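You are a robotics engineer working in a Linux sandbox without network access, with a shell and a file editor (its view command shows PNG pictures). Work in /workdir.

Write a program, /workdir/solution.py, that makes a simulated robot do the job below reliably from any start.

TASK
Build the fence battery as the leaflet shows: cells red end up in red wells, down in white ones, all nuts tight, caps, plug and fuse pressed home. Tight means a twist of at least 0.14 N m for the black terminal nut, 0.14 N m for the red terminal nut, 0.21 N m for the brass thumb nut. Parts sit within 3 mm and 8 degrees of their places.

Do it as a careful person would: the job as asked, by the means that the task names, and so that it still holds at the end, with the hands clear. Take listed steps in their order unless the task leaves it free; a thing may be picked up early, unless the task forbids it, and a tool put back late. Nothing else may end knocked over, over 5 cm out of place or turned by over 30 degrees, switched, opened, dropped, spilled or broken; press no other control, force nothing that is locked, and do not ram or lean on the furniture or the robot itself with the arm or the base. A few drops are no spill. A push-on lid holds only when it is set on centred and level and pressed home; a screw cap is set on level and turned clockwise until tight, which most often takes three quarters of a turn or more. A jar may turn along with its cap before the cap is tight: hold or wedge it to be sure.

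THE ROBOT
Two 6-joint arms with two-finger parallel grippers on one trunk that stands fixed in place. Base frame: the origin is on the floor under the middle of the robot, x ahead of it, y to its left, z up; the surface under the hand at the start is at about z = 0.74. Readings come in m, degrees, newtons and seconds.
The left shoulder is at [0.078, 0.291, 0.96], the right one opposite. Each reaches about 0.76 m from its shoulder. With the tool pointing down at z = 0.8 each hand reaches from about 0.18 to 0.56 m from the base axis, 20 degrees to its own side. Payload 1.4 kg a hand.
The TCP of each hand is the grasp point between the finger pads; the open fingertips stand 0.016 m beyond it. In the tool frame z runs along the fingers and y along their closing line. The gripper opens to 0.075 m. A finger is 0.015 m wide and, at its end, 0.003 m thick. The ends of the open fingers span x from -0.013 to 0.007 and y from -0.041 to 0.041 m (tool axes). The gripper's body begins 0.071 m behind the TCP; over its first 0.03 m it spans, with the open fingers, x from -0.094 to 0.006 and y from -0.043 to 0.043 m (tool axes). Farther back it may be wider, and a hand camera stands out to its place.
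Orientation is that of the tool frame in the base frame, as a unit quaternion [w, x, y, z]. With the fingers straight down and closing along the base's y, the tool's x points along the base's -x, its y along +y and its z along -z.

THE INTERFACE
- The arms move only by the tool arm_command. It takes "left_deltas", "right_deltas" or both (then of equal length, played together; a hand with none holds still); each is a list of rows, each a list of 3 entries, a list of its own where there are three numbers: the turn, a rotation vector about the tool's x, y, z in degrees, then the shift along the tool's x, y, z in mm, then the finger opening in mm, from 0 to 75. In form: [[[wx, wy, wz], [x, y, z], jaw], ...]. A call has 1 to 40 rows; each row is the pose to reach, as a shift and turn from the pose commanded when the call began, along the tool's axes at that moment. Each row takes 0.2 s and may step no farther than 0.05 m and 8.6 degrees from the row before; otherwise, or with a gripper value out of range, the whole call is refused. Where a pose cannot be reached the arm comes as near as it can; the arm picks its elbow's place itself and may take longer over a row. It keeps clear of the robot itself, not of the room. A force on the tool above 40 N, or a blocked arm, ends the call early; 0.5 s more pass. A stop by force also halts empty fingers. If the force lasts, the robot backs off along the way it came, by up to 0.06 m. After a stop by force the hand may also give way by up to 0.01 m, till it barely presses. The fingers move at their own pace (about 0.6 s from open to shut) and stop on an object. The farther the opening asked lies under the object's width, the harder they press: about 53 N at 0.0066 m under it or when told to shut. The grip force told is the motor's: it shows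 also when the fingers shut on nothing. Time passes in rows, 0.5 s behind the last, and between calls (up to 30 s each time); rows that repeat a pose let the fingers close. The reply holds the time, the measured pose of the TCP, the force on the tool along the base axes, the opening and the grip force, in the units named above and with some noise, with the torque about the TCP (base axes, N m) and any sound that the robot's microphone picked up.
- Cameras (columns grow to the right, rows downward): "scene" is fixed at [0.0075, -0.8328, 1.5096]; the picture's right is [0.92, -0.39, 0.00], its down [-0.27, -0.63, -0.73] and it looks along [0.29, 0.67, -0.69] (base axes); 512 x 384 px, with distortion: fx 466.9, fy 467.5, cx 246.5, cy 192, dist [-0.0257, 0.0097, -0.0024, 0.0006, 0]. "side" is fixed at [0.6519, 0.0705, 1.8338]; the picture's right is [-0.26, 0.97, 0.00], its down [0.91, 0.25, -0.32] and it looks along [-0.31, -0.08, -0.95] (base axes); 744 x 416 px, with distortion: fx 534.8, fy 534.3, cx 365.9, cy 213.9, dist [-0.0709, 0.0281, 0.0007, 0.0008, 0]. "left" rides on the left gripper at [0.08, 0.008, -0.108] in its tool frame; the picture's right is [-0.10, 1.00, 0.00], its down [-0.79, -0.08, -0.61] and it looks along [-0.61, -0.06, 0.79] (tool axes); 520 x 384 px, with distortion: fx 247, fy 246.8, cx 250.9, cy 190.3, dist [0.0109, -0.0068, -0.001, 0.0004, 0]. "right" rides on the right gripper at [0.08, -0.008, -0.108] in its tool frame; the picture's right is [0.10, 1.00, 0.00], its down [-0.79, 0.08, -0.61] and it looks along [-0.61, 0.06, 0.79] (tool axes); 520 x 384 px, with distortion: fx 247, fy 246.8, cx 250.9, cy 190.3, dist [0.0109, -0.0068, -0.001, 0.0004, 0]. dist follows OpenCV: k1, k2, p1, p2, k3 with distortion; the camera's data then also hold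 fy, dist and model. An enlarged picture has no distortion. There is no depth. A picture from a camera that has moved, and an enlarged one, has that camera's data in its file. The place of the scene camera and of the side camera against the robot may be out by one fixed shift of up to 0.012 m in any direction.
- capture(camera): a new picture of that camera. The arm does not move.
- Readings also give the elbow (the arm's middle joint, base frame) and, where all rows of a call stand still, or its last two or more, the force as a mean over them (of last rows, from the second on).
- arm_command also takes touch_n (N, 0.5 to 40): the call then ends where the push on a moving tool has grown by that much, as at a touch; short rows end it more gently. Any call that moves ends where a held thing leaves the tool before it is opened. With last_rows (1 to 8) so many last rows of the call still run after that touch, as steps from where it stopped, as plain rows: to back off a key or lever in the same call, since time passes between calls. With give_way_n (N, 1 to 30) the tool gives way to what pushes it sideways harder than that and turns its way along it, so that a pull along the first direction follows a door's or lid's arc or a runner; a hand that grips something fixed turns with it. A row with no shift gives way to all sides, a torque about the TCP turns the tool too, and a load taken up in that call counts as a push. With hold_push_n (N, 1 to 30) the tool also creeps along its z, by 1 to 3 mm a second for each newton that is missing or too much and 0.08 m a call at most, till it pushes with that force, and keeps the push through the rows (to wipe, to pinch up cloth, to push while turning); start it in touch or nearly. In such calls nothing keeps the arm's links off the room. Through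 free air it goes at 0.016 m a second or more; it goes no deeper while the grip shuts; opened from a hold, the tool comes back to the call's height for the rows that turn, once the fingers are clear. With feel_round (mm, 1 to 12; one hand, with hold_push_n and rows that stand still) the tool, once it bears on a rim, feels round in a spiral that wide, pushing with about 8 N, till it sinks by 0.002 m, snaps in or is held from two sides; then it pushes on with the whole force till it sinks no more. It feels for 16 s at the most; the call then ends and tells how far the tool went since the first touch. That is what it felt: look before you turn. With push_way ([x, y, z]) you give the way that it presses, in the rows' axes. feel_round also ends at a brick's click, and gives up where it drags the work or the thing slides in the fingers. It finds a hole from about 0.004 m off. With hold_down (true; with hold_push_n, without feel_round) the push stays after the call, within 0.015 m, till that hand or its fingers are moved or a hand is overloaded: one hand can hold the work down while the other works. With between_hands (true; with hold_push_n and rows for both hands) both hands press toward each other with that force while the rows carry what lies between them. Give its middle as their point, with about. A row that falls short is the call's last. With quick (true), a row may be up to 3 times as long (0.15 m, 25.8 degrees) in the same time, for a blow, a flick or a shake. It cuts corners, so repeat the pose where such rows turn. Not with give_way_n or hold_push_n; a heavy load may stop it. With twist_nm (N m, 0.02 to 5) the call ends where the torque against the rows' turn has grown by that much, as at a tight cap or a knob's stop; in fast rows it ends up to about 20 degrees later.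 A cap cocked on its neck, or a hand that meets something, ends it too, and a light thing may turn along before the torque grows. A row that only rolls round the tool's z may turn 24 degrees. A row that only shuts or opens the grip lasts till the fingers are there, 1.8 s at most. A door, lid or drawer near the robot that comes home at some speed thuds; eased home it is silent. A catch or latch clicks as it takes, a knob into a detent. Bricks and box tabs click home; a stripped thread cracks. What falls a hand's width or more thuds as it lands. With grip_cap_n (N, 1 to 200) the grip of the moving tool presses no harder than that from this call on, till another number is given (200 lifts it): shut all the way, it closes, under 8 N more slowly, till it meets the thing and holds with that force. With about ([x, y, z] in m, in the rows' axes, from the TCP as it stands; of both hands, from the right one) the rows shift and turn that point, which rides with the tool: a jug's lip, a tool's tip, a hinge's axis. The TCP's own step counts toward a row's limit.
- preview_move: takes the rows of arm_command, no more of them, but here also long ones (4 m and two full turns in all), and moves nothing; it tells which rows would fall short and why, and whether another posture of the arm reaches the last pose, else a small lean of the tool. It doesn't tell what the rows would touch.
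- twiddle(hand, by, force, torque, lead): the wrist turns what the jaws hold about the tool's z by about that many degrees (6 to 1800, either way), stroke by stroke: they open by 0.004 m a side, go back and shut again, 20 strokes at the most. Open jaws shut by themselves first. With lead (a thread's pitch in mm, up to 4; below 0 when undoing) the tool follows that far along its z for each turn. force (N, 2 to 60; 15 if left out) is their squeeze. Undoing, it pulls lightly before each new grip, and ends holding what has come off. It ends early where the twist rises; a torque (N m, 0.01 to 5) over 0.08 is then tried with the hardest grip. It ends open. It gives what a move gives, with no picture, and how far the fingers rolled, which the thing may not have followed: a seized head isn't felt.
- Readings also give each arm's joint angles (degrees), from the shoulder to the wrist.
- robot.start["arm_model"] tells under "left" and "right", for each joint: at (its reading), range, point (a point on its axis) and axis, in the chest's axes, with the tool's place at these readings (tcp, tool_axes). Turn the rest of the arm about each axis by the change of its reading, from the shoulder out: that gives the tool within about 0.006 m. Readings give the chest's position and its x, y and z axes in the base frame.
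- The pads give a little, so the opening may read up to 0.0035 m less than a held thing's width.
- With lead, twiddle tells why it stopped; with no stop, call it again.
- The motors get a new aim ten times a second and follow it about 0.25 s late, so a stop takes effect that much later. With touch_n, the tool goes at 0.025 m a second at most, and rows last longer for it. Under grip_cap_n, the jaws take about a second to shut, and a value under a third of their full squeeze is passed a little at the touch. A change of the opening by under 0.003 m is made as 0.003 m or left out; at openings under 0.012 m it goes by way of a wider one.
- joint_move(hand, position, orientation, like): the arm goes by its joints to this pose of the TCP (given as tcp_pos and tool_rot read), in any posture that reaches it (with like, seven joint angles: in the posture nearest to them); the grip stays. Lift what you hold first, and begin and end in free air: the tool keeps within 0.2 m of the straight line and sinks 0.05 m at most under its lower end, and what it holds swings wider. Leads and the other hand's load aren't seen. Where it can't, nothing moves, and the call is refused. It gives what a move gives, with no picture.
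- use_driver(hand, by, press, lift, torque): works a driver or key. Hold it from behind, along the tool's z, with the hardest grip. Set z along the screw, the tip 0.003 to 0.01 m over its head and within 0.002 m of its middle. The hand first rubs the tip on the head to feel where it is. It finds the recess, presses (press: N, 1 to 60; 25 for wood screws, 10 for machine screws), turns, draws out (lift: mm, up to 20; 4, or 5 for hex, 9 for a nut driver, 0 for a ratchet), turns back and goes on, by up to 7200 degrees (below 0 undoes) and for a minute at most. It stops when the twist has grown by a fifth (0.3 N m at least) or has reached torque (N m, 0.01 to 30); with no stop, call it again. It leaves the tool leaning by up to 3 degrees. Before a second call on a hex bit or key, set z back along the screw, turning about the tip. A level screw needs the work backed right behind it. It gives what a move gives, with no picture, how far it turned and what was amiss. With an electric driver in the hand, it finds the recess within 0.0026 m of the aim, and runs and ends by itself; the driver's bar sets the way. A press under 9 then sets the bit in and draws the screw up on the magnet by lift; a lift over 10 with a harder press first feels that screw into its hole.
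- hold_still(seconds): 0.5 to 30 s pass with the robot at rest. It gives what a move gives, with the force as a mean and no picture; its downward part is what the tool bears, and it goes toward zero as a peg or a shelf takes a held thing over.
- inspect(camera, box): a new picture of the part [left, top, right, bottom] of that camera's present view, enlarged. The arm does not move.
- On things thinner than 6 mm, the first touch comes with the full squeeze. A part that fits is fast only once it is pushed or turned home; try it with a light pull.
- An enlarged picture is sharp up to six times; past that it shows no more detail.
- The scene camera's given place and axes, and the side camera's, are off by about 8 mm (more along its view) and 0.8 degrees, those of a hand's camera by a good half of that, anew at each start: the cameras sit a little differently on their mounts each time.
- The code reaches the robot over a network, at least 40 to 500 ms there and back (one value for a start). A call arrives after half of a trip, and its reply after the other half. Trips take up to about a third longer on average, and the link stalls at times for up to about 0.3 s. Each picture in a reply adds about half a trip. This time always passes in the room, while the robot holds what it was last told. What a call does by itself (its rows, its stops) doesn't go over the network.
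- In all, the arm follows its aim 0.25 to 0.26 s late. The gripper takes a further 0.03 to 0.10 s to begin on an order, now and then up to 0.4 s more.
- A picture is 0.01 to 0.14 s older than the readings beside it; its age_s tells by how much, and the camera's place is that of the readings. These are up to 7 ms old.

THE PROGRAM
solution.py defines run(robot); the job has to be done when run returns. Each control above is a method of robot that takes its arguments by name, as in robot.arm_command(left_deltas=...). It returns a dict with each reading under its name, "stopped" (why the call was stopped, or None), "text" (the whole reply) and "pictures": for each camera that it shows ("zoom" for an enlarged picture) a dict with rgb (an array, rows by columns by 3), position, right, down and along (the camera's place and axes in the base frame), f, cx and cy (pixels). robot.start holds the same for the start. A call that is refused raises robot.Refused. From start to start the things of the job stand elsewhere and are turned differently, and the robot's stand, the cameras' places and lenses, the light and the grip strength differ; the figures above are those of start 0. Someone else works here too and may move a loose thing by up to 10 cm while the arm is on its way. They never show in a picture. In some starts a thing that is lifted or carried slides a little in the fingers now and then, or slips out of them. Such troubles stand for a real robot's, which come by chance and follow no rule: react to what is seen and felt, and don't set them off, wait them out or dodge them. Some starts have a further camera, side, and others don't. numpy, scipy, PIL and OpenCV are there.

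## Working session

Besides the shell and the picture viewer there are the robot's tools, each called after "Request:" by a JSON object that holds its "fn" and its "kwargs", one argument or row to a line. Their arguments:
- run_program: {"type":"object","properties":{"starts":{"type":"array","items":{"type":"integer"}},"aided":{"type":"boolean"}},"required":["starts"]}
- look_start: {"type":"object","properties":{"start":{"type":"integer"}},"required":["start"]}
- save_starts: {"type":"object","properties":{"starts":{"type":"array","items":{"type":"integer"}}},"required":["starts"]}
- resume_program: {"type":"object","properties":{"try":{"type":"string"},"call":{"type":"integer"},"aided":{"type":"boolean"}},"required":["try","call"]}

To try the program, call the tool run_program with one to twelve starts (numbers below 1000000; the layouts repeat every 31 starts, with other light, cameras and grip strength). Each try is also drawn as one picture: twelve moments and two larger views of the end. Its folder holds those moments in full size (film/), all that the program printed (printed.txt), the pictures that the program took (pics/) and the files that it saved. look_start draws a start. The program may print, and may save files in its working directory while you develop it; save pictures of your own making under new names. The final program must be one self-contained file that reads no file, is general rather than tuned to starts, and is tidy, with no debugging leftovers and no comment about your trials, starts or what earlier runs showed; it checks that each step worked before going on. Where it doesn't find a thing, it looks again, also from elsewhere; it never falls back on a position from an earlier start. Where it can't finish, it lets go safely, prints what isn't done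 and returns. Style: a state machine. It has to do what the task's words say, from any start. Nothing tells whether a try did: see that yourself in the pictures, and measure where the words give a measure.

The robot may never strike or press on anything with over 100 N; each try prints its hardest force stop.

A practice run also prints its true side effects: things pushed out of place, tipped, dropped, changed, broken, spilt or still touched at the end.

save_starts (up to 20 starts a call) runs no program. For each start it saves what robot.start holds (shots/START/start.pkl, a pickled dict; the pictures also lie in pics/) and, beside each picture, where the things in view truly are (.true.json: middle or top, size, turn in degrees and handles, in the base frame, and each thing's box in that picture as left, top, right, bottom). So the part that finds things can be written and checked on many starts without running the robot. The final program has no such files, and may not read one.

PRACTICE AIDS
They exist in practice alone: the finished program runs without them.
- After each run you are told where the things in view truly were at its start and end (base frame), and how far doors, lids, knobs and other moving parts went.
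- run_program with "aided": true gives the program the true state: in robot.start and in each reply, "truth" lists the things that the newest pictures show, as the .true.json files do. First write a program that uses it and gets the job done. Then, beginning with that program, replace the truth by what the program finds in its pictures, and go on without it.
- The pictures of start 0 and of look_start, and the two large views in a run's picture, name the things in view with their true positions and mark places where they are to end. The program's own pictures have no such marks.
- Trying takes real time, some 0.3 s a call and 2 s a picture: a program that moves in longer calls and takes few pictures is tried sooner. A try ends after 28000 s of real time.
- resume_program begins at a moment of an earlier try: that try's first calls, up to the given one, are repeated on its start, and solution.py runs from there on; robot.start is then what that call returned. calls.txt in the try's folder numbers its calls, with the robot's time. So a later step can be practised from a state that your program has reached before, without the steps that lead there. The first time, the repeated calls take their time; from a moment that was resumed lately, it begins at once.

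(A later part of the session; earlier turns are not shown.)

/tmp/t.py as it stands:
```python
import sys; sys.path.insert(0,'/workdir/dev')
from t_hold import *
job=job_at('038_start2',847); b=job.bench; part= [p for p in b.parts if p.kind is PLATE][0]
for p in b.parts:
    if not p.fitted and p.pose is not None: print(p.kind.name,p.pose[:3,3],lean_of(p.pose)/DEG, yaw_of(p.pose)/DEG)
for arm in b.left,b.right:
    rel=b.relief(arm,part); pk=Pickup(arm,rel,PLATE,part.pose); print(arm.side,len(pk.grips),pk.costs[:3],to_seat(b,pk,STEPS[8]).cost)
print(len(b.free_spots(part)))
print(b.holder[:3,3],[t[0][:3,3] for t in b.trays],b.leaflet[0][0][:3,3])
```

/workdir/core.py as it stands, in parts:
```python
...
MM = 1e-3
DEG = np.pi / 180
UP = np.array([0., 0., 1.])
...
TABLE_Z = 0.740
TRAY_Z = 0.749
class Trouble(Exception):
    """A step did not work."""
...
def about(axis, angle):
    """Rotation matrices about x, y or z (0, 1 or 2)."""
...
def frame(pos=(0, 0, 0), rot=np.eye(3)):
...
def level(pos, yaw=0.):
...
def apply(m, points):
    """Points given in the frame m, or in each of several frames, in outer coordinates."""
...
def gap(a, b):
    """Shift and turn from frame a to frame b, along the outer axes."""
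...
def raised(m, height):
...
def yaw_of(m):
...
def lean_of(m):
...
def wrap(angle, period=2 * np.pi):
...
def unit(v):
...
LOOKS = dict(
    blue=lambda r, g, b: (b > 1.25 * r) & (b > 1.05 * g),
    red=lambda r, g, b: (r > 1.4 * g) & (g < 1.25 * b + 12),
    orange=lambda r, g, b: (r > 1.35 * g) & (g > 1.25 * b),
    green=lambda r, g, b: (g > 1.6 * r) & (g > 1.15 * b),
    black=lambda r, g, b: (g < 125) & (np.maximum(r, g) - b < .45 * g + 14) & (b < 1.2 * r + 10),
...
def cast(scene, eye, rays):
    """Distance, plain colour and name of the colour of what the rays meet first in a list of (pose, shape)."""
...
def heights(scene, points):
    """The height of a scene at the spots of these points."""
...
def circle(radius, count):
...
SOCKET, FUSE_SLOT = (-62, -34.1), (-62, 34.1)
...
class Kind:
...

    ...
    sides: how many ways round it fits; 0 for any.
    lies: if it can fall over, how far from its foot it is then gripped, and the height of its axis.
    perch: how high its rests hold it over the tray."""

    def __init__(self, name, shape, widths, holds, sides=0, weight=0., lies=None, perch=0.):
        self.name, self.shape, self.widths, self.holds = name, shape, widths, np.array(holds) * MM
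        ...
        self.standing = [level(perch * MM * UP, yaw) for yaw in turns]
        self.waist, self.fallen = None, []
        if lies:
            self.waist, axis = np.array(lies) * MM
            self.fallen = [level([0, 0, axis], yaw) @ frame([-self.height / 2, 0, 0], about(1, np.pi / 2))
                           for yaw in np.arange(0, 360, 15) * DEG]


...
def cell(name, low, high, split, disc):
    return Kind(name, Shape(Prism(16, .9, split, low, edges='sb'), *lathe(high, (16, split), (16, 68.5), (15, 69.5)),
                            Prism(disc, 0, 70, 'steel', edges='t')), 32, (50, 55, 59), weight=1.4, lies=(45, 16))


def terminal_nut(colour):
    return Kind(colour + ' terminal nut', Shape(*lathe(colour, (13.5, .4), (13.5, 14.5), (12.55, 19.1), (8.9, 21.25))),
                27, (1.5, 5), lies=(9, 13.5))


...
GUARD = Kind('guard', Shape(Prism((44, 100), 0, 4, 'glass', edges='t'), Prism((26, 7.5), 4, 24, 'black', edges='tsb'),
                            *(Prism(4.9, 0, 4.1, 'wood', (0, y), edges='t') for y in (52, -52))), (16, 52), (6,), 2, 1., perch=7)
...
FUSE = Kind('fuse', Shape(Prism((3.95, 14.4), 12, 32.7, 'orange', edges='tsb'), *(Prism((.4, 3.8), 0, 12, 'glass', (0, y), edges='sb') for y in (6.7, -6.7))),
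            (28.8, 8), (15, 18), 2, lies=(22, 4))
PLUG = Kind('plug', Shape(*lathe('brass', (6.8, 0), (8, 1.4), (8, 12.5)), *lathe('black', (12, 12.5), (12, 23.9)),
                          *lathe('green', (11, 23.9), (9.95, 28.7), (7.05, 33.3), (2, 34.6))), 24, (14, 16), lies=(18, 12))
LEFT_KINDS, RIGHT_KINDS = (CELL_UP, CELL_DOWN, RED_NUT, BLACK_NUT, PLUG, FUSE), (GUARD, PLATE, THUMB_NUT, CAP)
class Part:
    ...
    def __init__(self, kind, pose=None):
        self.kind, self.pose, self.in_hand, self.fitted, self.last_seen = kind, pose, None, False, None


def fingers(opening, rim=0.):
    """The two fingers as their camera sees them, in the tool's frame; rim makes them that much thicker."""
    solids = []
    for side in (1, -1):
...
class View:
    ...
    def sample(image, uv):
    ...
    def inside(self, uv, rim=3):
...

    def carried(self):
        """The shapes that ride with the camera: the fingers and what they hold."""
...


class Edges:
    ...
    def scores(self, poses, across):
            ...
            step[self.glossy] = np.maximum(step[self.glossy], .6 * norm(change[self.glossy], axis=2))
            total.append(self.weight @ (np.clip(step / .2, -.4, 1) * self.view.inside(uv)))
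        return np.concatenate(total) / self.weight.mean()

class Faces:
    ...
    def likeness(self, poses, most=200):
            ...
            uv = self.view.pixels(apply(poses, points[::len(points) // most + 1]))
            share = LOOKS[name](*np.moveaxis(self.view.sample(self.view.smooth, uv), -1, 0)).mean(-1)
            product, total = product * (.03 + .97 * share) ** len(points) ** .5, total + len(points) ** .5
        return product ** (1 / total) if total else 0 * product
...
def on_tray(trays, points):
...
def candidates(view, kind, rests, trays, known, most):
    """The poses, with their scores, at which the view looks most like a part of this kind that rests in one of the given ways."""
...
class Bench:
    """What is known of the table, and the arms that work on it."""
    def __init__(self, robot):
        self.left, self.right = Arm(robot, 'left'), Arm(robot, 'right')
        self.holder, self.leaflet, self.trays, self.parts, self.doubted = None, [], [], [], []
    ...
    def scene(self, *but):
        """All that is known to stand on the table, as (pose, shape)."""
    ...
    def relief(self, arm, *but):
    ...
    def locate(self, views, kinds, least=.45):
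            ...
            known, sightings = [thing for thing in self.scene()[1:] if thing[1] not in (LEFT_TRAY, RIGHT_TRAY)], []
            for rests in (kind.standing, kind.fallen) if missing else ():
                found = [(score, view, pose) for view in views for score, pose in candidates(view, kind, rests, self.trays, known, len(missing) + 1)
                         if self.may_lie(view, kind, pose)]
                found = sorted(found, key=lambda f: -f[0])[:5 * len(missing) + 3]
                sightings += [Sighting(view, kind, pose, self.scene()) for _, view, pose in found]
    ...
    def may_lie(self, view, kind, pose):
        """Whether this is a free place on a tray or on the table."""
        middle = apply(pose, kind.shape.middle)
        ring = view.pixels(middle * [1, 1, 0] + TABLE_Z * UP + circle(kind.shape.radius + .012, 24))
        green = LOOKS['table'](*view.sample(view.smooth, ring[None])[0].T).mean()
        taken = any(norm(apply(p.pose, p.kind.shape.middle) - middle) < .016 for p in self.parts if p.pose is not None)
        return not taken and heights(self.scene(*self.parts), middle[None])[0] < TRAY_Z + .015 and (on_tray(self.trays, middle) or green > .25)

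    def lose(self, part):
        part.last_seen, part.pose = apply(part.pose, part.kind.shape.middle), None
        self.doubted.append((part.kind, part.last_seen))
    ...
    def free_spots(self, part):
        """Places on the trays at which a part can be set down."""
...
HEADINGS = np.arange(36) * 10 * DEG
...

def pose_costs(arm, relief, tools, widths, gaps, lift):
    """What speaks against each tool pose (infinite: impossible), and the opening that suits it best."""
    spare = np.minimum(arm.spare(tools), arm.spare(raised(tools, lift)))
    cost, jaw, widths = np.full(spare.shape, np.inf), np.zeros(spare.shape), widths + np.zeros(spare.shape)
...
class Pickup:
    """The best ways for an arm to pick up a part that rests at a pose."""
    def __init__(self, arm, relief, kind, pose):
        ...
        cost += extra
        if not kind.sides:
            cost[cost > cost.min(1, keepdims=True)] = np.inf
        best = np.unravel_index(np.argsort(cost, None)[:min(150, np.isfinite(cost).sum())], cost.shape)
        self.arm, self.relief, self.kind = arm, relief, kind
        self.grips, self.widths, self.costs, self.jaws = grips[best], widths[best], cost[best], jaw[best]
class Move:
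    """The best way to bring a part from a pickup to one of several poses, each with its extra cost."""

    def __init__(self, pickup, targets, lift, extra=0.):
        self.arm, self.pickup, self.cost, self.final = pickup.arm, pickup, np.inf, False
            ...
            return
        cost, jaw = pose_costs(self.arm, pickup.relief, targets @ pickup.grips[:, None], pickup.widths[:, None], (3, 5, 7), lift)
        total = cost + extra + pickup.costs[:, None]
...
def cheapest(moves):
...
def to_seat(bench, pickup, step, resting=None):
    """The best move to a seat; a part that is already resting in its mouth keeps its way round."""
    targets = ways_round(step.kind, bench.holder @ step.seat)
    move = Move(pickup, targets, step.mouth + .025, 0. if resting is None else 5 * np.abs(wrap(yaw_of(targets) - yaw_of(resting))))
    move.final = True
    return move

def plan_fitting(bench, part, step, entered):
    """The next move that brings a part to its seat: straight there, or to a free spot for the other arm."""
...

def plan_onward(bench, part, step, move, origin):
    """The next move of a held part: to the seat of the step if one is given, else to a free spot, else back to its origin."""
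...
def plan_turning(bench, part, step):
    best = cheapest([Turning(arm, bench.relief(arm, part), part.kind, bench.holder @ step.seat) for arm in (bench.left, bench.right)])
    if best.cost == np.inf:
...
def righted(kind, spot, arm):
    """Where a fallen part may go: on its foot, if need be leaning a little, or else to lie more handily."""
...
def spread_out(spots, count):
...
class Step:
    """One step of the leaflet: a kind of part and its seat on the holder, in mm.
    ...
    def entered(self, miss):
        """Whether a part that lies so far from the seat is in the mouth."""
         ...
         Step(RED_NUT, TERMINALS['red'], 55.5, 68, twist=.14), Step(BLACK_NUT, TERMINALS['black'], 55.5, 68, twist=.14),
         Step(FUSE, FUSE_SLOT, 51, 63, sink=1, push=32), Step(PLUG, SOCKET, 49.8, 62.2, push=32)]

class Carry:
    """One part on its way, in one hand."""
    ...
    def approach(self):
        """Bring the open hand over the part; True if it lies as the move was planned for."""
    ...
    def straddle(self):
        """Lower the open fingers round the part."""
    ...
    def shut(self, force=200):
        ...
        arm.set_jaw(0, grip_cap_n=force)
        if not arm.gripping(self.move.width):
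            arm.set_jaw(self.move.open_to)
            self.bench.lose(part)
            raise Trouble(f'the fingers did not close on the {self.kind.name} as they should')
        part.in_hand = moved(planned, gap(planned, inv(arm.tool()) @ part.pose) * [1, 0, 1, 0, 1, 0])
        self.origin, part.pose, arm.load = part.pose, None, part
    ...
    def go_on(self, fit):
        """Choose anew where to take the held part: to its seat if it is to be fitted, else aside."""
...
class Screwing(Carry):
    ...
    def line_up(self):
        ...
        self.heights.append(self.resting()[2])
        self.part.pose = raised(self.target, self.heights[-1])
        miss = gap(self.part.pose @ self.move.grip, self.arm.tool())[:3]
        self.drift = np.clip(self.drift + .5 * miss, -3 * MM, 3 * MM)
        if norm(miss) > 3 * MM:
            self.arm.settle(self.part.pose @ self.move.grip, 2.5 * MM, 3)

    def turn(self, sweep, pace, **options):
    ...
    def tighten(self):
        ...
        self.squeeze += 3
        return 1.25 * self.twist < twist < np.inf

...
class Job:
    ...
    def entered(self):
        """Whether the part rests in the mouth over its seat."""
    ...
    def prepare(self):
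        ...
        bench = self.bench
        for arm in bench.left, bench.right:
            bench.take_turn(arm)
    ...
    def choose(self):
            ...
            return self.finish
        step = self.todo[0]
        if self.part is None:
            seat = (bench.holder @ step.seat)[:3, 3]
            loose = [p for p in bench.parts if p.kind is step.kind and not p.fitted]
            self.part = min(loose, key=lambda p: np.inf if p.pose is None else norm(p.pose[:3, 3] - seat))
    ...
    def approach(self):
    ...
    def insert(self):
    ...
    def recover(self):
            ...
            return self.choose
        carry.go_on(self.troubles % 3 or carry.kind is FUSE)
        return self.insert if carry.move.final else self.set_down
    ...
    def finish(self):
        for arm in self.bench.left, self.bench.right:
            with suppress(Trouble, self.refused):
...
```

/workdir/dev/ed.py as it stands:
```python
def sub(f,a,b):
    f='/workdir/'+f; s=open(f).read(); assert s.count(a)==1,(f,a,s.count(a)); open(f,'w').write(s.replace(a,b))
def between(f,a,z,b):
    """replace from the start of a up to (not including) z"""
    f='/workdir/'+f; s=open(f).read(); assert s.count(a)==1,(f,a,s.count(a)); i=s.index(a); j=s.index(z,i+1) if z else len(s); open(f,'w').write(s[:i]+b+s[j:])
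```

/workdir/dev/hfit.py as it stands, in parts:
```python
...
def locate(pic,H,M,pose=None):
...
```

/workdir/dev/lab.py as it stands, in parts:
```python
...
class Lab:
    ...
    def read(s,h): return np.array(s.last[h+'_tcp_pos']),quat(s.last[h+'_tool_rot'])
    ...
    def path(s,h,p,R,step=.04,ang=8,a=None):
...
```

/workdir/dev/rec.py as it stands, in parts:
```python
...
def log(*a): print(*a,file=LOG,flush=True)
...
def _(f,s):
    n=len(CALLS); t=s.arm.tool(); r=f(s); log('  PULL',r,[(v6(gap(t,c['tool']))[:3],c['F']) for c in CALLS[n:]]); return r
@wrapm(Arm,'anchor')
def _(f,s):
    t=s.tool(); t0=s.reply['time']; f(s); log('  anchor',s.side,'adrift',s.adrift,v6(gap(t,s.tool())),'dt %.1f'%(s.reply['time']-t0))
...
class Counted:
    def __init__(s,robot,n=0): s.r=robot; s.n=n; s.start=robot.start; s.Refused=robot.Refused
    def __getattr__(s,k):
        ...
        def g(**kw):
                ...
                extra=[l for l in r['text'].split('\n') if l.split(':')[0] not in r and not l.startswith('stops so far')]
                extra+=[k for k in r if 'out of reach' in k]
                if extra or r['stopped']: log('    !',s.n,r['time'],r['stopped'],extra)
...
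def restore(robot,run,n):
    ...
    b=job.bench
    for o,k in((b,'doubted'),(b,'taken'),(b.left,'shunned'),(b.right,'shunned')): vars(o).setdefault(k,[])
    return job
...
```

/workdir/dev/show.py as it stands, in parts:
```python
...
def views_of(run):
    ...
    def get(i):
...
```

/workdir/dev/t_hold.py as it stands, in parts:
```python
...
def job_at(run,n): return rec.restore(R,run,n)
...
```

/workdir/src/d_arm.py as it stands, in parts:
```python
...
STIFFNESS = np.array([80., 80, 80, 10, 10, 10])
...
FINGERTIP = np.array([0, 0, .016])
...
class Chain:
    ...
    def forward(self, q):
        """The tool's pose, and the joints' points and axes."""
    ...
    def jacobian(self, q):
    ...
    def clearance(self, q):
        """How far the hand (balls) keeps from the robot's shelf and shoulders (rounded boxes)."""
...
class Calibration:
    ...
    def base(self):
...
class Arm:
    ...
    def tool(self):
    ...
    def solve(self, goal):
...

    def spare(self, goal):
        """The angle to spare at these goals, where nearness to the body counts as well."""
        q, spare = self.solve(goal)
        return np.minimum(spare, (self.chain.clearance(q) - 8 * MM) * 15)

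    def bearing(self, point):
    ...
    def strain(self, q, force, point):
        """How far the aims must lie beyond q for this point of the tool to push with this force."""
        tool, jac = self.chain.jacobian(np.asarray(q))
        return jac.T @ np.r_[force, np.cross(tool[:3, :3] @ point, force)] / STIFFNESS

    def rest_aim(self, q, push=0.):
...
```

View /workdir/v/a.png

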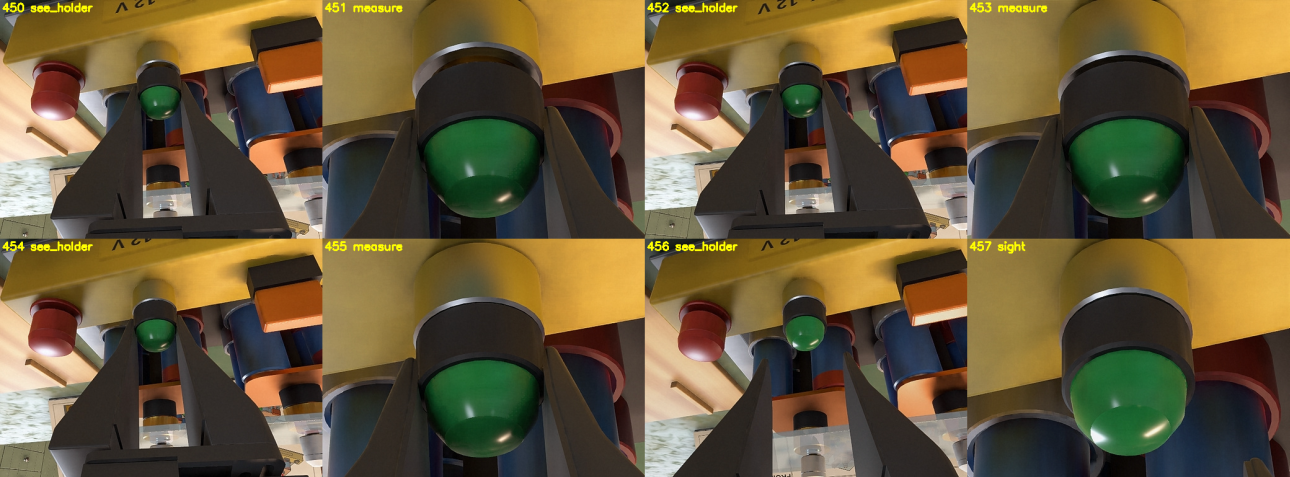

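```bash
cd /workdir && cat > /tmp/e.py <<'E'
import sys; sys.path.insert(0,'dev')
from ed import *
# --- press planning
sub('src/d_arm.py','''    def spare(self, goal):
        """The angle to spare at these goals, where nearness to the body counts as well."""
        q, spare = self.solve(goal)
        return np.minimum(spare, (self.chain.clearance(q) - 8 * MM) * 15)
''','''    def spare(self, goal, push=0.):
        """The angle to spare when pushing down at these goals, where nearness to the body counts as well."""
        q, spare = self.solve(goal)
        aims = q + self.strain(q, -push * UP, FINGERTIP) if push else q
        return np.minimum(spare, (self.chain.clearance(aims) - 8 * MM) * 15)
''')
sub('src/d_arm.py','''        tool, jac = self.chain.jacobian(np.asarray(q))
        return jac.T @ np.r_[force, np.cross(tool[:3, :3] @ point, force)] / STIFFNESS
''','''        tool, points, axes = self.chain.forward(np.asarray(q))
        return np.cross(axes, apply(tool, point) - points) @ force / STIFFNESS
''')
sub('src/h_plan.py','def pose_costs(arm, relief, tools, widths, gaps, lift):','def pose_costs(arm, relief, tools, widths, gaps, lift, push=0.):')
sub('src/h_plan.py','np.minimum(arm.spare(tools), arm.spare(raised(tools, lift)))','np.minimum(arm.spare(tools, push), arm.spare(raised(tools, lift)))')
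sub('src/h_plan.py','def __init__(self, pickup, targets, lift, extra=0.):','def __init__(self, pickup, targets, lift, extra=0., push=0.):')
sub('src/h_plan.py','(3, 5, 7), lift)','(3, 5, 7), lift, push)')
sub('src/h_plan.py','''    move = Move(pickup, targets, step.mouth + .025, 0. if resting is None else 5 * np.abs(wrap(yaw_of(targets) - yaw_of(resting))))
''','''    turning = 0. if resting is None else 5 * np.abs(wrap(yaw_of(targets) - yaw_of(resting)))
    move = Move(pickup, targets, step.mouth + .025, turning, step.push)
''')
sub('src/h_plan.py','''        if not kind.sides:
            cost[cost > cost.min(1, keepdims=True)] = np.inf
        best = np.unravel_index(np.argsort(cost, None)[:min(150, np.isfinite(cost).sum())], cost.shape)
''','''        best = np.isfinite(cost) & (cost.argsort(1).argsort(1) < (10 if kind.sides else 1))
''')
between('src/h_plan.py','def plan_fitting(','def plan_onward(','''def reaches(bench, spots):
    """For each arm, how far these spots lie from its base."""
    return {arm: norm((spots - apply(arm.calibration.base(), arm.chain.points[0]))[:, :2], axis=1) for arm in bench.arms}


def pickups_of(bench, part, *absent):
    return [Pickup(arm, bench.relief(arm, part, *absent), part.kind, part.pose) for arm in bench.arms]


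def plan_fitting(bench, part, step, entered, *absent):
    """The next move that brings a part to its seat: straight there, onto its foot, or to a free spot for the other arm."""
    kind, pickups, fallen = part.kind, pickups_of(bench, part, *absent), lean_of(part.pose) > 45 * DEG
    moves = [to_seat(bench, pickup, step, part.pose if entered else None) for pickup in pickups]
    if fallen and kind is not FUSE:
        moves = []
    elif cheapest(moves).cost < (100 if entered or kind is FUSE and not fallen else 3.5):
        return cheapest(moves)
    spots = bench.free_spots(part)
    far = reaches(bench, spots)
    for pickup, other in zip(pickups, pickups[::-1]):
        order = np.abs(far[pickup.arm] - .36) + .3 * norm(spots - part.middle, axis=1) if fallen else np.maximum(*far.values())
        for spot in spread_out(spots[np.argsort(order)], 3):
            move = Move(pickup, *righted(kind, spot, pickup.arm)) if fallen else stood(pickup, spot)
            if np.isfinite(move.cost) and not fallen:
                move.cost += 1.5 + to_seat(bench, Pickup(other.arm, other.relief, kind, move.target), step).cost
            moves.append(move)
    return cheapest(moves or [stood(pickups[0], part.pose[:3, 3])])


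def stood(pickup, spot):
    return Move(pickup, level(spot, HEADINGS[::3] if pickup.kind.sides else HEADINGS), .02)


def plan_clearing(bench, part, step, cost):
    """A neighbour that hems a part in and the move that takes it aside; None if no such move makes fitting it cost less."""
    near = [p for p in bench.parts if p is not part and p.pose is not None and not p.fitted and p.kind is not FUSE
            and lean_of(p.pose) < 45 * DEG and norm(p.middle - part.middle) < .11]
    if not near or plan_fitting(bench, part, step, False, *near).cost >= cost - 2:
        return None

    def hindrance(other):
        return min(pickup.costs.min(initial=20) for pickup in pickups_of(bench, part, other)) + 20 * norm(other.middle - part.middle)

    for other in sorted(near, key=hindrance):
        spots = bench.free_spots(other)
        spots = spots[norm(spots - part.middle, axis=1) > .12]
        spots = spread_out(spots[np.argsort(np.maximum(*reaches(bench, spots).values()))], 5)
        moves = [stood(pickup, spot) for pickup in pickups_of(bench, other) for spot in spots]
        if moves and cheapest(moves).cost < 10:
            return other, cheapest(moves)
    return None


''')
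sub('src/h_plan.py','for arm in (bench.left, bench.right)])','for arm in bench.arms])')
sub('src/g_bench.py',"self.left, self.right = Arm(robot, 'left'), Arm(robot, 'right')","self.arms = self.left, self.right = Arm(robot, 'left'), Arm(robot, 'right')")
sub('src/j_job.py','for arm in bench.left, bench.right:','for arm in bench.arms:')
sub('src/j_job.py','for arm in self.bench.left, self.bench.right:','for arm in self.bench.arms:')
sub('src/b_models.py','''kind, pose, None, False, None
''','''kind, pose, None, False, None

    @property
    def middle(self):
        return apply(self.pose, self.kind.shape.middle)
''')
sub('src/g_bench.py','apply(part.pose, part.kind.shape.middle), None','part.middle, None')
sub('src/j_job.py','''        step = self.todo[0]
        self.carry = Carry(self.bench, self.part, step, plan_fitting(self.bench, self.part, step, self.entered()))
        return self.grasp if self.carry.approach() else self.choose
''','''        """Reach for the part, or first for a neighbour that hems it in."""
        bench, part, step = self.bench, self.part, self.todo[0]
        move = plan_fitting(bench, part, step, self.entered())
        if move.cost > 6 and not self.entered():
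            part, move = plan_clearing(bench, part, step, move.cost) or (part, move)
        if part is not self.part and part.kind is step.kind:
            self.part = part
            return self.choose
        if move.cost == np.inf:
            bench.lose(part)
            raise Trouble(f'no arm can take the {part.kind.name} where it lies')
        self.carry = Carry(bench, part, step, move)
        return self.grasp if self.carry.approach() else self.choose
''')
sub('src/j_job.py','carry.go_on(self.troubles % 3 or carry.kind is FUSE)','carry.go_on(carry.part is self.part and (self.troubles % 3 or carry.kind is FUSE))')
# --- finding
sub('src/g_bench.py','''        ring = view.pixels(middle * [1, 1, 0] + TABLE_Z * UP + circle(kind.shape.radius + .012, 24))
        green = LOOKS['table'](*view.sample(view.smooth, ring[None])[0].T).mean()
        taken = any(norm(apply(p.pose, p.kind.shape.middle) - middle) < .016 for p in self.parts if p.pose is not None)
        return not taken and heights(self.scene(*self.parts), middle[None])[0] < TRAY_Z + .015 and (on_tray(self.trays, middle) or green > .25)
''','''        ring = middle * [1, 1, 0] + TABLE_Z * UP + circle(kind.shape.radius + .012, 24)
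        ground = LOOKS['table'](*view.sample(view.smooth, view.pixels(ring)[None])[0].T)
        ground |= cast(self.scene(), view.pose[:3, 3], unit(ring - view.pose[:3, 3]))[2] != 'table'
        taken = any(norm(p.middle - middle) < .016 for p in self.parts if p.pose is not None)
        low = heights(self.scene(*self.parts), middle[None])[0] < TRAY_Z + .015
        return low and not taken and (on_tray(self.trays, middle) or ground.mean() > .65)
''')
sub('src/g_bench.py','''            for rests in (kind.standing, kind.fallen) if missing else ():
                found = [(score, view, pose) for view in views for score, pose in candidates(view, kind, rests, self.trays, known, len(missing) + 1)
                         if self.may_lie(view, kind, pose)]
''','''            parts = [(p.pose, p.kind.shape) for p in self.parts if p.pose is not None and p.kind is not GUARD]
            for rests in (kind.standing, kind.fallen, kind.propped) if missing else ():
                found = [(score, view, pose) for view in views if rests
                         for score, pose in candidates(view.without(parts), kind, rests, self.trays, known, len(missing) + 1)
                         if self.may_lie(view, kind, pose)]
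''')
sub('src/c_vision.py','''    def carried(self):''','''    def without(self, things):
        """A copy in which nothing is known of the pixels that these things cover."""
        cover, blank = np.zeros(self.rgb.shape[:2], np.uint8), copy(self)
        for pose, shape in things:
            for piece in shape.pieces:
                cv2.fillConvexPoly(cover, cv2.convexHull(np.int32(self.pixels(apply(pose, piece)).clip(-5000, 5000))), 1)
        blank.smooth, blank.tones = (np.where(cover[..., None], np.float32('nan'), image) for image in (self.smooth, self.tones))
        return blank

    def carried(self):''')
sub('src/c_vision.py','(np.clip(step / .2, -.4, 1) * self.view.inside(uv))','(np.nan_to_num(np.clip(step / .2, -.4, 1), nan=.35) * self.view.inside(uv))')
sub('src/c_vision.py','''            share = LOOKS[name](*np.moveaxis(self.view.sample(self.view.smooth, uv), -1, 0)).mean(-1)
''','''            rgb = np.moveaxis(self.view.sample(self.view.smooth, uv), -1, 0)
            share = np.where(np.isnan(rgb[0]), .5, LOOKS[name](*rgb)).mean(-1)
''')
sub('src/b_models.py','''        self.waist, self.fallen = None, []
        if lies:
            self.waist, axis = np.array(lies) * MM
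            self.fallen = [level([0, 0, axis], yaw) @ frame([-self.height / 2, 0, 0], about(1, np.pi / 2))
                           for yaw in np.arange(0, 360, 15) * DEG]
''','''        self.waist = lies * MM
        self.fallen = self.leaning(90) if lies else []
        self.propped = [pose for lean, lift in props for pose in self.leaning(lean, lift)]

    def leaning(self, lean, lift=0):
        """The poses, in all directions, in which it leans that far with its middle over the origin."""
        pose = frame(rot=about(1, lean * DEG)) @ frame(-self.shape.middle)
        pose = raised(pose, lift * MM - apply(pose, self.shape.corners)[:, 2].min())
        return list(level([0, 0, 0], np.arange(0, 360, 15) * DEG) @ pose)
''')
sub('src/b_models.py','''    lies: if it can fall over, how far from its foot it is then gripped, and the height of its axis.
''','''    lies: if it can fall over, how far from its foot it is then gripped.
    props: further ways in which it may come to rest on the tray's fittings, as a lean and a height.
''')
sub('src/b_models.py','weight=0., lies=None, perch=0.','weight=0., lies=0, props=(), perch=0.')
sub('src/b_models.py','weight=1.4, lies=(45, 16))','weight=1.4, lies=45,\n                props=[(15, 0), (35, 0), (55, 0), (76, 0), (104, 0), (90, 12)])')
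for a,b in (('(9, 13.5)','9'),('(7, 14)','7'),('(9, 9)','9'),('(22, 4)','22'),('(18, 12)','18')): sub('src/b_models.py','lies='+a,'lies='+b)
# --- handling
sub('src/i_work.py','''        if not arm.gripping(self.move.width):
            arm.set_jaw(self.move.open_to)
            self.bench.lose(part)
''','''        if not arm.gripping(self.move.width):
            if arm.opening < 3:
                self.bench.lose(part)
            arm.set_jaw(self.move.open_to)
''')
sub('src/i_work.py','''        self.part.pose = raised(self.target, self.heights[-1])
        miss = gap(self.part.pose @ self.move.grip, self.arm.tool())[:3]
        self.drift = np.clip(self.drift + .5 * miss, -3 * MM, 3 * MM)
        if norm(miss) > 3 * MM:
            self.arm.settle(self.part.pose @ self.move.grip, 2.5 * MM, 3)
''','''        nut = self.part.pose = raised(self.target, self.heights[-1])
        miss = gap(nut @ self.move.grip, self.arm.tool())[:3]
        self.drift = np.clip(self.drift + .5 * miss.clip(-4 * MM, 4 * MM), -3 * MM, 3 * MM)
        if miss[2] > 9 * MM or norm(miss) > 3 * MM and self.arm.settle(nut @ self.move.grip, 2.5 * MM, 3) > 4.5 * MM:
            self.straddle()
        self.part.pose = nut
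''')
sub('src/i_work.py','return 1.25 * self.twist < twist < np.inf','return self.twist + self.FRICTION < twist < np.inf')
sub('src/i_work.py','Step(PLUG, SOCKET, 49.8,','Step(PLUG, SOCKET, 51,')
sub('dev/rec.py',"extra+=[k for k in r if 'out of reach' in k]","extra+=[(k,str(r[k])[:80]) for k in r if k.split('_')[0] not in('left','right','time','text','stopped','pictures','chest position','chest axes','truth') and not k.startswith('stops so far')]")
sub('dev/rec.py',"    for o,k in((b,'doubted')","    b.arms=b.left,b.right\n    for o,k in((b,'doubted')")
sub('dev/rec.py',"""    t=s.arm.tool()
    try: f(s,*a,**k)
    finally: log('  shut %.1f %.0fN'%(s.arm.opening,""","""    t=s.arm.tool(); n=len(CALLS)
    try: f(s,*a,**k)
    finally: log('  shut %.1f %.0fN'%(CALLS[n]['opening'],""")
E
python3 /tmp/e.py && python3 build.py && python3 - <<'E'
import core; from core import *
for k in LEFT_KINDS+RIGHT_KINDS: print(k.name,k.shape.middle*1000,k.fallen[0][:3,3]*1000 if k.fallen else None,len(k.propped))
E
cat dev/t_find.py dev/t_c.py
```

```text
cell, red end up [ 0.  0. 35.] [-35.   0.  16.] 144
cell, red end down [ 0.  0. 35.] [-35.   0.  16.] 144
red terminal nut [ 0.     0.    10.825] [-10.825   0.     13.5  ] 0
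black terminal nut [ 0.     0.    10.825] [-10.825   0.     13.5  ] 0
plug [ 0.   0.  17.3] [-17.3   0.   12. ] 0
fuse [ 0.    0.   16.35] [-16.35   0.     3.95] 0
guard [ 0.  0. 12.] None 0
link plate [3.16725812e-11 9.71445147e-12 8.00000000e+00] None 0
brass thumb nut [0. 0. 7.] [-7.  0. 14.] 0
white cap [0.   0.   8.95] [-8.95  0.    9.  ] 0
from t_hold import *
import time
for run in sys.argv[1:]:
    d,get=views_of(run); L=open(f'/workdir/runs/{run}/log.txt').read().split('\n')
    ck=int([l for l in L if l.startswith('== choose') or l.startswith('== approach')][2 if 0 else 1].split('call')[1].split()[0])
    job=job_at(run,ck); b=job.bench; old=[p.pose for p in b.parts]
    for p in b.parts: p.pose=None
    t=time.process_time()
    for side,kinds in(('right',RIGHT_KINDS),('left',LEFT_KINDS)):
        vs=[get(v.n) for v in d['views'] if v.side==side and v.tag in('survey','calibrate') and v.n<50]
        core.Bench.locate(b,[v for v in vs if v.tag=='survey'],kinds,.6); core.Bench.locate(b,vs,kinds)
    out=[]
    for p in b.parts:
        if p.pose is None: out.append(p.kind.name+' MISSING'); continue
        g=min((gap(o,p.pose) for o,q in zip(old,b.parts) if q.kind is p.kind and o is not None),key=lambda g:norm(g[:3]))
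        if norm(g[:3])>.004: out.append(p.kind.name+str(rec.v6(g)[:3].round(1))+' at '+str((inv(b.trays[p.kind in LEFT_KINDS][0])@p.pose)[:3,3].__mul__(1000).round())+' lean %.0f'%(lean_of(p.pose)/DEG))
    print(run,[' '.join(l.split('scores')[1].split('(')[0].split()) for l in open('/tmp/log%d.txt'%os.getpid()) if 'scores' in l and l.split('scores')[1].strip()[:1] in '01'][-10:])
    print(run,ck,'cpu %.0f'%(time.process_time()-t),out)
from t_hold import *
run,name=sys.argv[1],sys.argv[2]; kind=getattr(core,name); d,get=views_of(run); L=open(f'/workdir/runs/{run}/log.txt').read().split('\n')
ck=int([l for l in L if l.startswith('== choose') or l.startswith('== approach')][1].split('call')[1].split()[0]); b=job_at(run,ck).bench
ks=LEFT_KINDS if kind in LEFT_KINDS else RIGHT_KINDS
for p in b.parts:
    if p.kind in ks[ks.index(kind):]: p.pose=None
tray=b.trays[kind in LEFT_KINDS][0]; known=[t for t in b.scene()[1:] if t[1] not in(LEFT_TRAY,RIGHT_TRAY)]
for n in [v.n for v in d['views'] if v.tag=='survey' and v.side==('left' if kind in LEFT_KINDS else 'right')][:12]:
    v=get(n)
    for rests in(kind.standing,kind.fallen):
        for sc,pose in candidates(v,kind,rests,b.trays,known,3) if rests else ():
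            s=Sighting(v,kind,pose,b.scene()); f=rec.G['fit']
            if s.score>.3: print(n,'up' if rests is kind.standing else 'lie','%.2f'%sc,(inv(tray)@pose)[:3,3].__mul__(1000).round(),b.may_lie(v,kind,pose),'%.2f n%d'%(s.score,f.count),(inv(tray)@s.pose)[:3,3].__mul__(1000).round(),round(yaw_of(inv(tray)@s.pose)/DEG),round(lean_of(s.pose)/DEG))
```

```bash
cd /workdir && cat > dev/t_lost.py <<'E'
"""t_lost.py RUN ck first last : locate the lost part from those views"""
from t_hold import *
import time
run,ck=sys.argv[1],int(sys.argv[2]); d,get=views_of(run)
for rng in sys.argv[3:]:
    job=job_at(run,ck); b=job.bench; part=job.part; b.doubted=[x for x in b.doubted][:1]; t=time.process_time()
    vs=[get(i) for i in eval('np.r_['+rng+']')]
    core.Bench.locate(b,vs,[part.kind]); print(open('/tmp/log%d.txt'%os.getpid()).read().split('\n')[-3][:230],'cpu %.1f'%(time.process_time()-t))
    if part.pose is not None and len(sys.argv)==4:
        t=time.process_time(); m=plan_fitting(b,part,job.todo[0],False); print('cost',m.cost,time.process_time()-t)
        c=plan_clearing(b,part,job.todo[0],m.cost); print(c and (c[0].kind.name,c[0].middle,c[1].cost,c[1].arm.side,c[1].target[:3,3]),time.process_time()-t)
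        while c:
            c[0].pose=c[1].target; m=plan_fitting(b,part,job.todo[0],False); print('cost',m.cost,m.arm.side,lean_of(m.target)/DEG if m.cost<99 else None)
            c=m.cost>6 and plan_clearing(b,part,job.todo[0],m.cost); print(c and (c[0].kind.name,c[0].middle,c[1].cost,c[1].arm.side,c[1].target[:3,3]),time.process_time()-t)
E
python3 dev/t_lost.py 038_start2 131 54:61; python3 dev/t_lost.py 038_start2 131 61:68 68:84 100:116;  python3 dev/t_lost.py 038_start20 903 363:370 371:378 379:386; python3 /tmp/t.py | tail -4
```

```text
  locate cell, red end up scores 0.89 0.22 (array([101., 394.,   7.]), 0) (array([ 82., 195.,  25.]), 98) (array([ 99., 334.,   8.]), 0) (array([ 99., 270.,   7.]), 0) cpu 1.3
cost inf 0.10705861999999988
None 0.17561563000000002
  locate cell, red end up scores 0.79 0.25 0.16 0.14 (array([101., 394.,   7.]), 0) (array([ 70., 193.,  40.]), 102) (array([ 99., 334.,   8.]), 0) (array([ 99., 270.,   7.]), 0) cpu 7.0
  locate cell, red end up scores 0.73 0.18 0.05 (array([101., 394.,   7.]), 0) (array([ 79., 193.,  28.]), 97) (array([ 99., 334.,   8.]), 0) (array([ 99., 270.,   7.]), 0) cpu 2.1
  locate cell, red end up scores 0.61 0.41 0.14 0.11 0.07 0.02 (array([101., 394.,   7.]), 0) (array([ 85., 196.,  26.]), 99) (array([ 99., 334.,   8.]), 0) (array([ 99., 270.,   7.]), 0) cpu 2.4
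  locate black terminal nut scores 0.59 0.05 (array([  6., 410.,   8.]), 0) cpu 4.5
  locate black terminal nut scores 0.48 (array([  6., 410.,   8.]), 0) cpu 3.7
  locate black terminal nut scores 0.62 (array([  5., 410.,   8.]), 0) cpu 3.5
left 0 [] inf
right 200 [1.24 0.89 0.87] 1.9076831450323697
30
[ 0.53 -0.08  0.74] [array([ 0.54, -0.4 ,  0.74]), array([0.51, 0.22, 0.74])] [ 0.74 -0.07  0.74]
```

```bash
cd /workdir && (python3 dev/t_find.py 038_start{1,2,4,8,13} > /tmp/f1.txt 2>&1 & python3 dev/t_find.py 038_start{15,16,20,21,23} > /tmp/f2.txt 2>&1; wait); cat /tmp/f1.txt /tmp/f2.txt | cut -c1-330
```

```text
038_start1 ['0.95 0.24 0.12 0.08 0.08 0.07', '1.06 0.89 0.24 0.16 0.11 0.08', '1.05 1.05 0.09 0.00', '1.05 1.03 0.40 0.27 0.23 0.13', '0.99 0.94 0.85 0.80', '1.00 0.99 0.95 0.90', '1.05 0.12 0.10', '0.91 0.28 0.16 0.15 0.10', '0.88 0.02', '1.08 0.18 0.12 0.12 0.09 0.05']
038_start1 109 cpu 23 []
038_start2 ['1.09 1.03 0.23 0.13', '0.94 0.87 0.55 0.13 0.07 0.06', '1.05 0.87 0.29 0.27 0.08 0.00', '0.25 0.13 0.08 0.04 0.00 0.00 None', '0.97 0.84 0.79 0.68', '1.04 1.01 0.98 0.98', '1.11 0.17 0.11 0.10 0.04', '1.15 0.15 0.14 0.12 0.11', '0.97 0.02 0.02', '1.00 0.33 0.23 0.13 0.09']
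038_start2 111 cpu 33 ['guard MISSING']
038_start4 ['1.12 0.51 0.27 0.10 0.06 0.04', '1.10 1.05 0.18 0.14 0.12 0.10', '0.96 0.95 0.20 0.16 0.10 0.08', '1.11 1.10 0.40 0.23 0.11', '0.90 0.89 0.89 0.86 0.06', '1.02 0.98 0.95 0.93', '1.05 0.19 0.13', '1.07 0.28 0.18 0.07 0.00', '0.78 0.03 0.02', '1.01 0.17 0.16 0.15 0.06 0.02']
038_start4 108 cpu 20 []
038_start8 ['1.12 0.07 0.07 0.06 0.04 0.00', '1.11 1.08 0.25 0.20 0.16 0.08', '1.11 1.05 0.20 0.06 0.06 0.05', '1.14 1.11 0.26 0.22 0.20 0.11', '0.84 0.79 0.79 0.65', '1.01 0.92 0.87 0.73', '1.16 0.08 0.08 0.05', '1.14 0.26 0.25 0.16 0.13', '0.78 0.04 0.02 0.02 0.02 0.02', '0.99 0.20 0.08 0.04']
038_start8 110 cpu 19 []
038_start13 ['0.92 0.36 0.11 0.09 0.09 0.06', '1.05 1.04 0.20 0.16 0.09 0.07', '1.11 1.06 0.35 0.16 0.10 0.07', '0.94 0.90 0.07 0.04 0.04 0.02', '0.87 0.84 0.72 0.71', '0.89 0.83 0.82 0.67', '0.81 0.11 0.11', '0.73 0.24 0.15', '0.96', '1.11 0.41 0.17 0.13 0.10 0.08']
038_start13 109 cpu 21 ['black terminal nut[ -52.6 -126.    -5. ] at [-31.  91.   9.] lean 0']
038_start15 ['1.05 0.14 0.04 0.04 0.00', '1.11 1.00 0.13 0.12 0.07 0.05', '1.06 1.01 0.13 0.00 0.00 0.00', '1.06 1.03 0.30 0.25 0.23 0.01', '0.90 0.86 0.83 0.83', '1.00 0.99 0.98 0.79', '0.98 0.13 0.06', '0.98 0.26 0.13 0.10', '0.85 0.05 0.02 0.02', '1.08 0.34 0.24 0.13']
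038_start15 107 cpu 22 []
038_start16 ['0.84 0.21 0.14 0.14 0.10 0.06', '1.06 1.02 0.25 0.17 0.16 0.15', '1.10 1.04 0.26 0.25 0.06 0.00', '1.11 0.92 0.34 0.27 0.17 0.10', '0.99 0.98 0.94 0.89', '1.03 1.00 0.98 0.88', '1.16 0.17 0.09 0.06', '1.17 0.32 0.14 0.00 0.00', '0.70 0.15 0.12 0.08 0.02 0.02', '1.04 0.18 0.16 0.13 0.06 0.06']
038_start16 110 cpu 24 []
038_start20 ['1.15 0.18 0.14 0.06 0.03', '1.06 1.04 0.34 0.27 0.15 0.00', '1.11 1.09 0.11 0.06 0.03 0.00', '0.89 0.86 0.18 0.00 0.00 0.00', '0.74 0.70 0.67 0.67 0.27 0.18', '0.71 0.67 0.66 0.63', '0.94 0.11 0.10 0.09', '0.92 0.27 0.17 0.16 0.10 0.00', '0.71', '1.00 0.25 0.23 0.11']
038_start20 110 cpu 29 ['cell, red end up[14.2 -4.7  3.4] at [ 154. -100.   12.] lean 12', 'cell, red end up[10.5 -4.3 -1.4] at [154. -39.   6.] lean 9']
038_start21 ['0.96 0.19 0.09 0.08 0.07 0.04', '1.09 1.05 0.26 0.22', '1.10 1.10 0.14 0.08 0.02 0.00', '0.86 0.70 0.35 0.19 0.13 0.12', '0.80 0.79 0.70 0.69', '0.91 0.90 0.90 0.63', '0.95 0.10 0.06', '1.03 0.20 0.19 0.00', '0.80 0.11 0.11 0.09 0.06 0.05', '1.06 0.43 0.35 0.31 0.25 0.07']
038_start21 111 cpu 26 []
038_start23 ['1.10 0.40 0.27 0.14 0.11 0.09', '1.07 1.00 0.31 0.26 0.06 0.03', '1.13 1.11 0.29 0.20 0.13 0.11', '0.38 0.12 0.01 0.00 0.00 0.00', '0.99 0.86 0.86 0.67 0.27 0.18', '0.89 0.88 0.78 0.77', '1.12 0.17 0.15 0.07 0.05', '1.11 0.20 0.19 0.17 0.00', '0.71 0.02 0.02', '1.00 0.16 0.15 0.14 0.08 0.06']
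038_start23 110 cpu 35 ['link plate MISSING']
```

```bash
cd /workdir && ls && wc -l src/*.py core.py && cat solution.py && ls dev && ls runs | tail -15
```

```text
__pycache__
bak
build.py
core.py
dev
pics
runs
sheet.py
sheet2.py
shots
showtruth.py
solution.py
src
start0
v
   288 src/a_geom.py
   152 src/b_models.py
   202 src/c_vision.py
   356 src/d_arm.py
   106 src/e_find.py
   298 src/g_bench.py
   200 src/h_plan.py
   285 src/i_work.py
   196 src/j_job.py
  2083 core.py
  4166 total
import sys; sys.path[:0]=['/workdir/dev']
from rec import *
def run(robot):
    drive(Job(Counted(robot)),skip=4)
__pycache__
ba.pkl
ba.py
calls.py
ed.py
err.py
f1.py
hfit.py
k1.py
k2.py
kin.py
lab.py
m1.py
m2.py
m3.py
m4.py
m5.py
m6.py
m7.py
m_guard.py
m_seated.py
meas.py
mont.py
o1.py
o2.py
p1.py
prof.py
reach.py
rec.py
show.py
t_c.py
t_find.py
t_fit.py
t_hold.py
t_lost.py
t_ov.py
t_probe.py
t_probe2.py
t_probe3.py
t_res.py
t_s.py
t_s2.py
t_s3.py
t_tr.py
vis.py
x.py
036_start5
036_start9
037_start3
037_start5
037_start9
038_start1
038_start13
038_start15
038_start16
038_start2
038_start20
038_start21
038_start23
038_start4
038_start8
```

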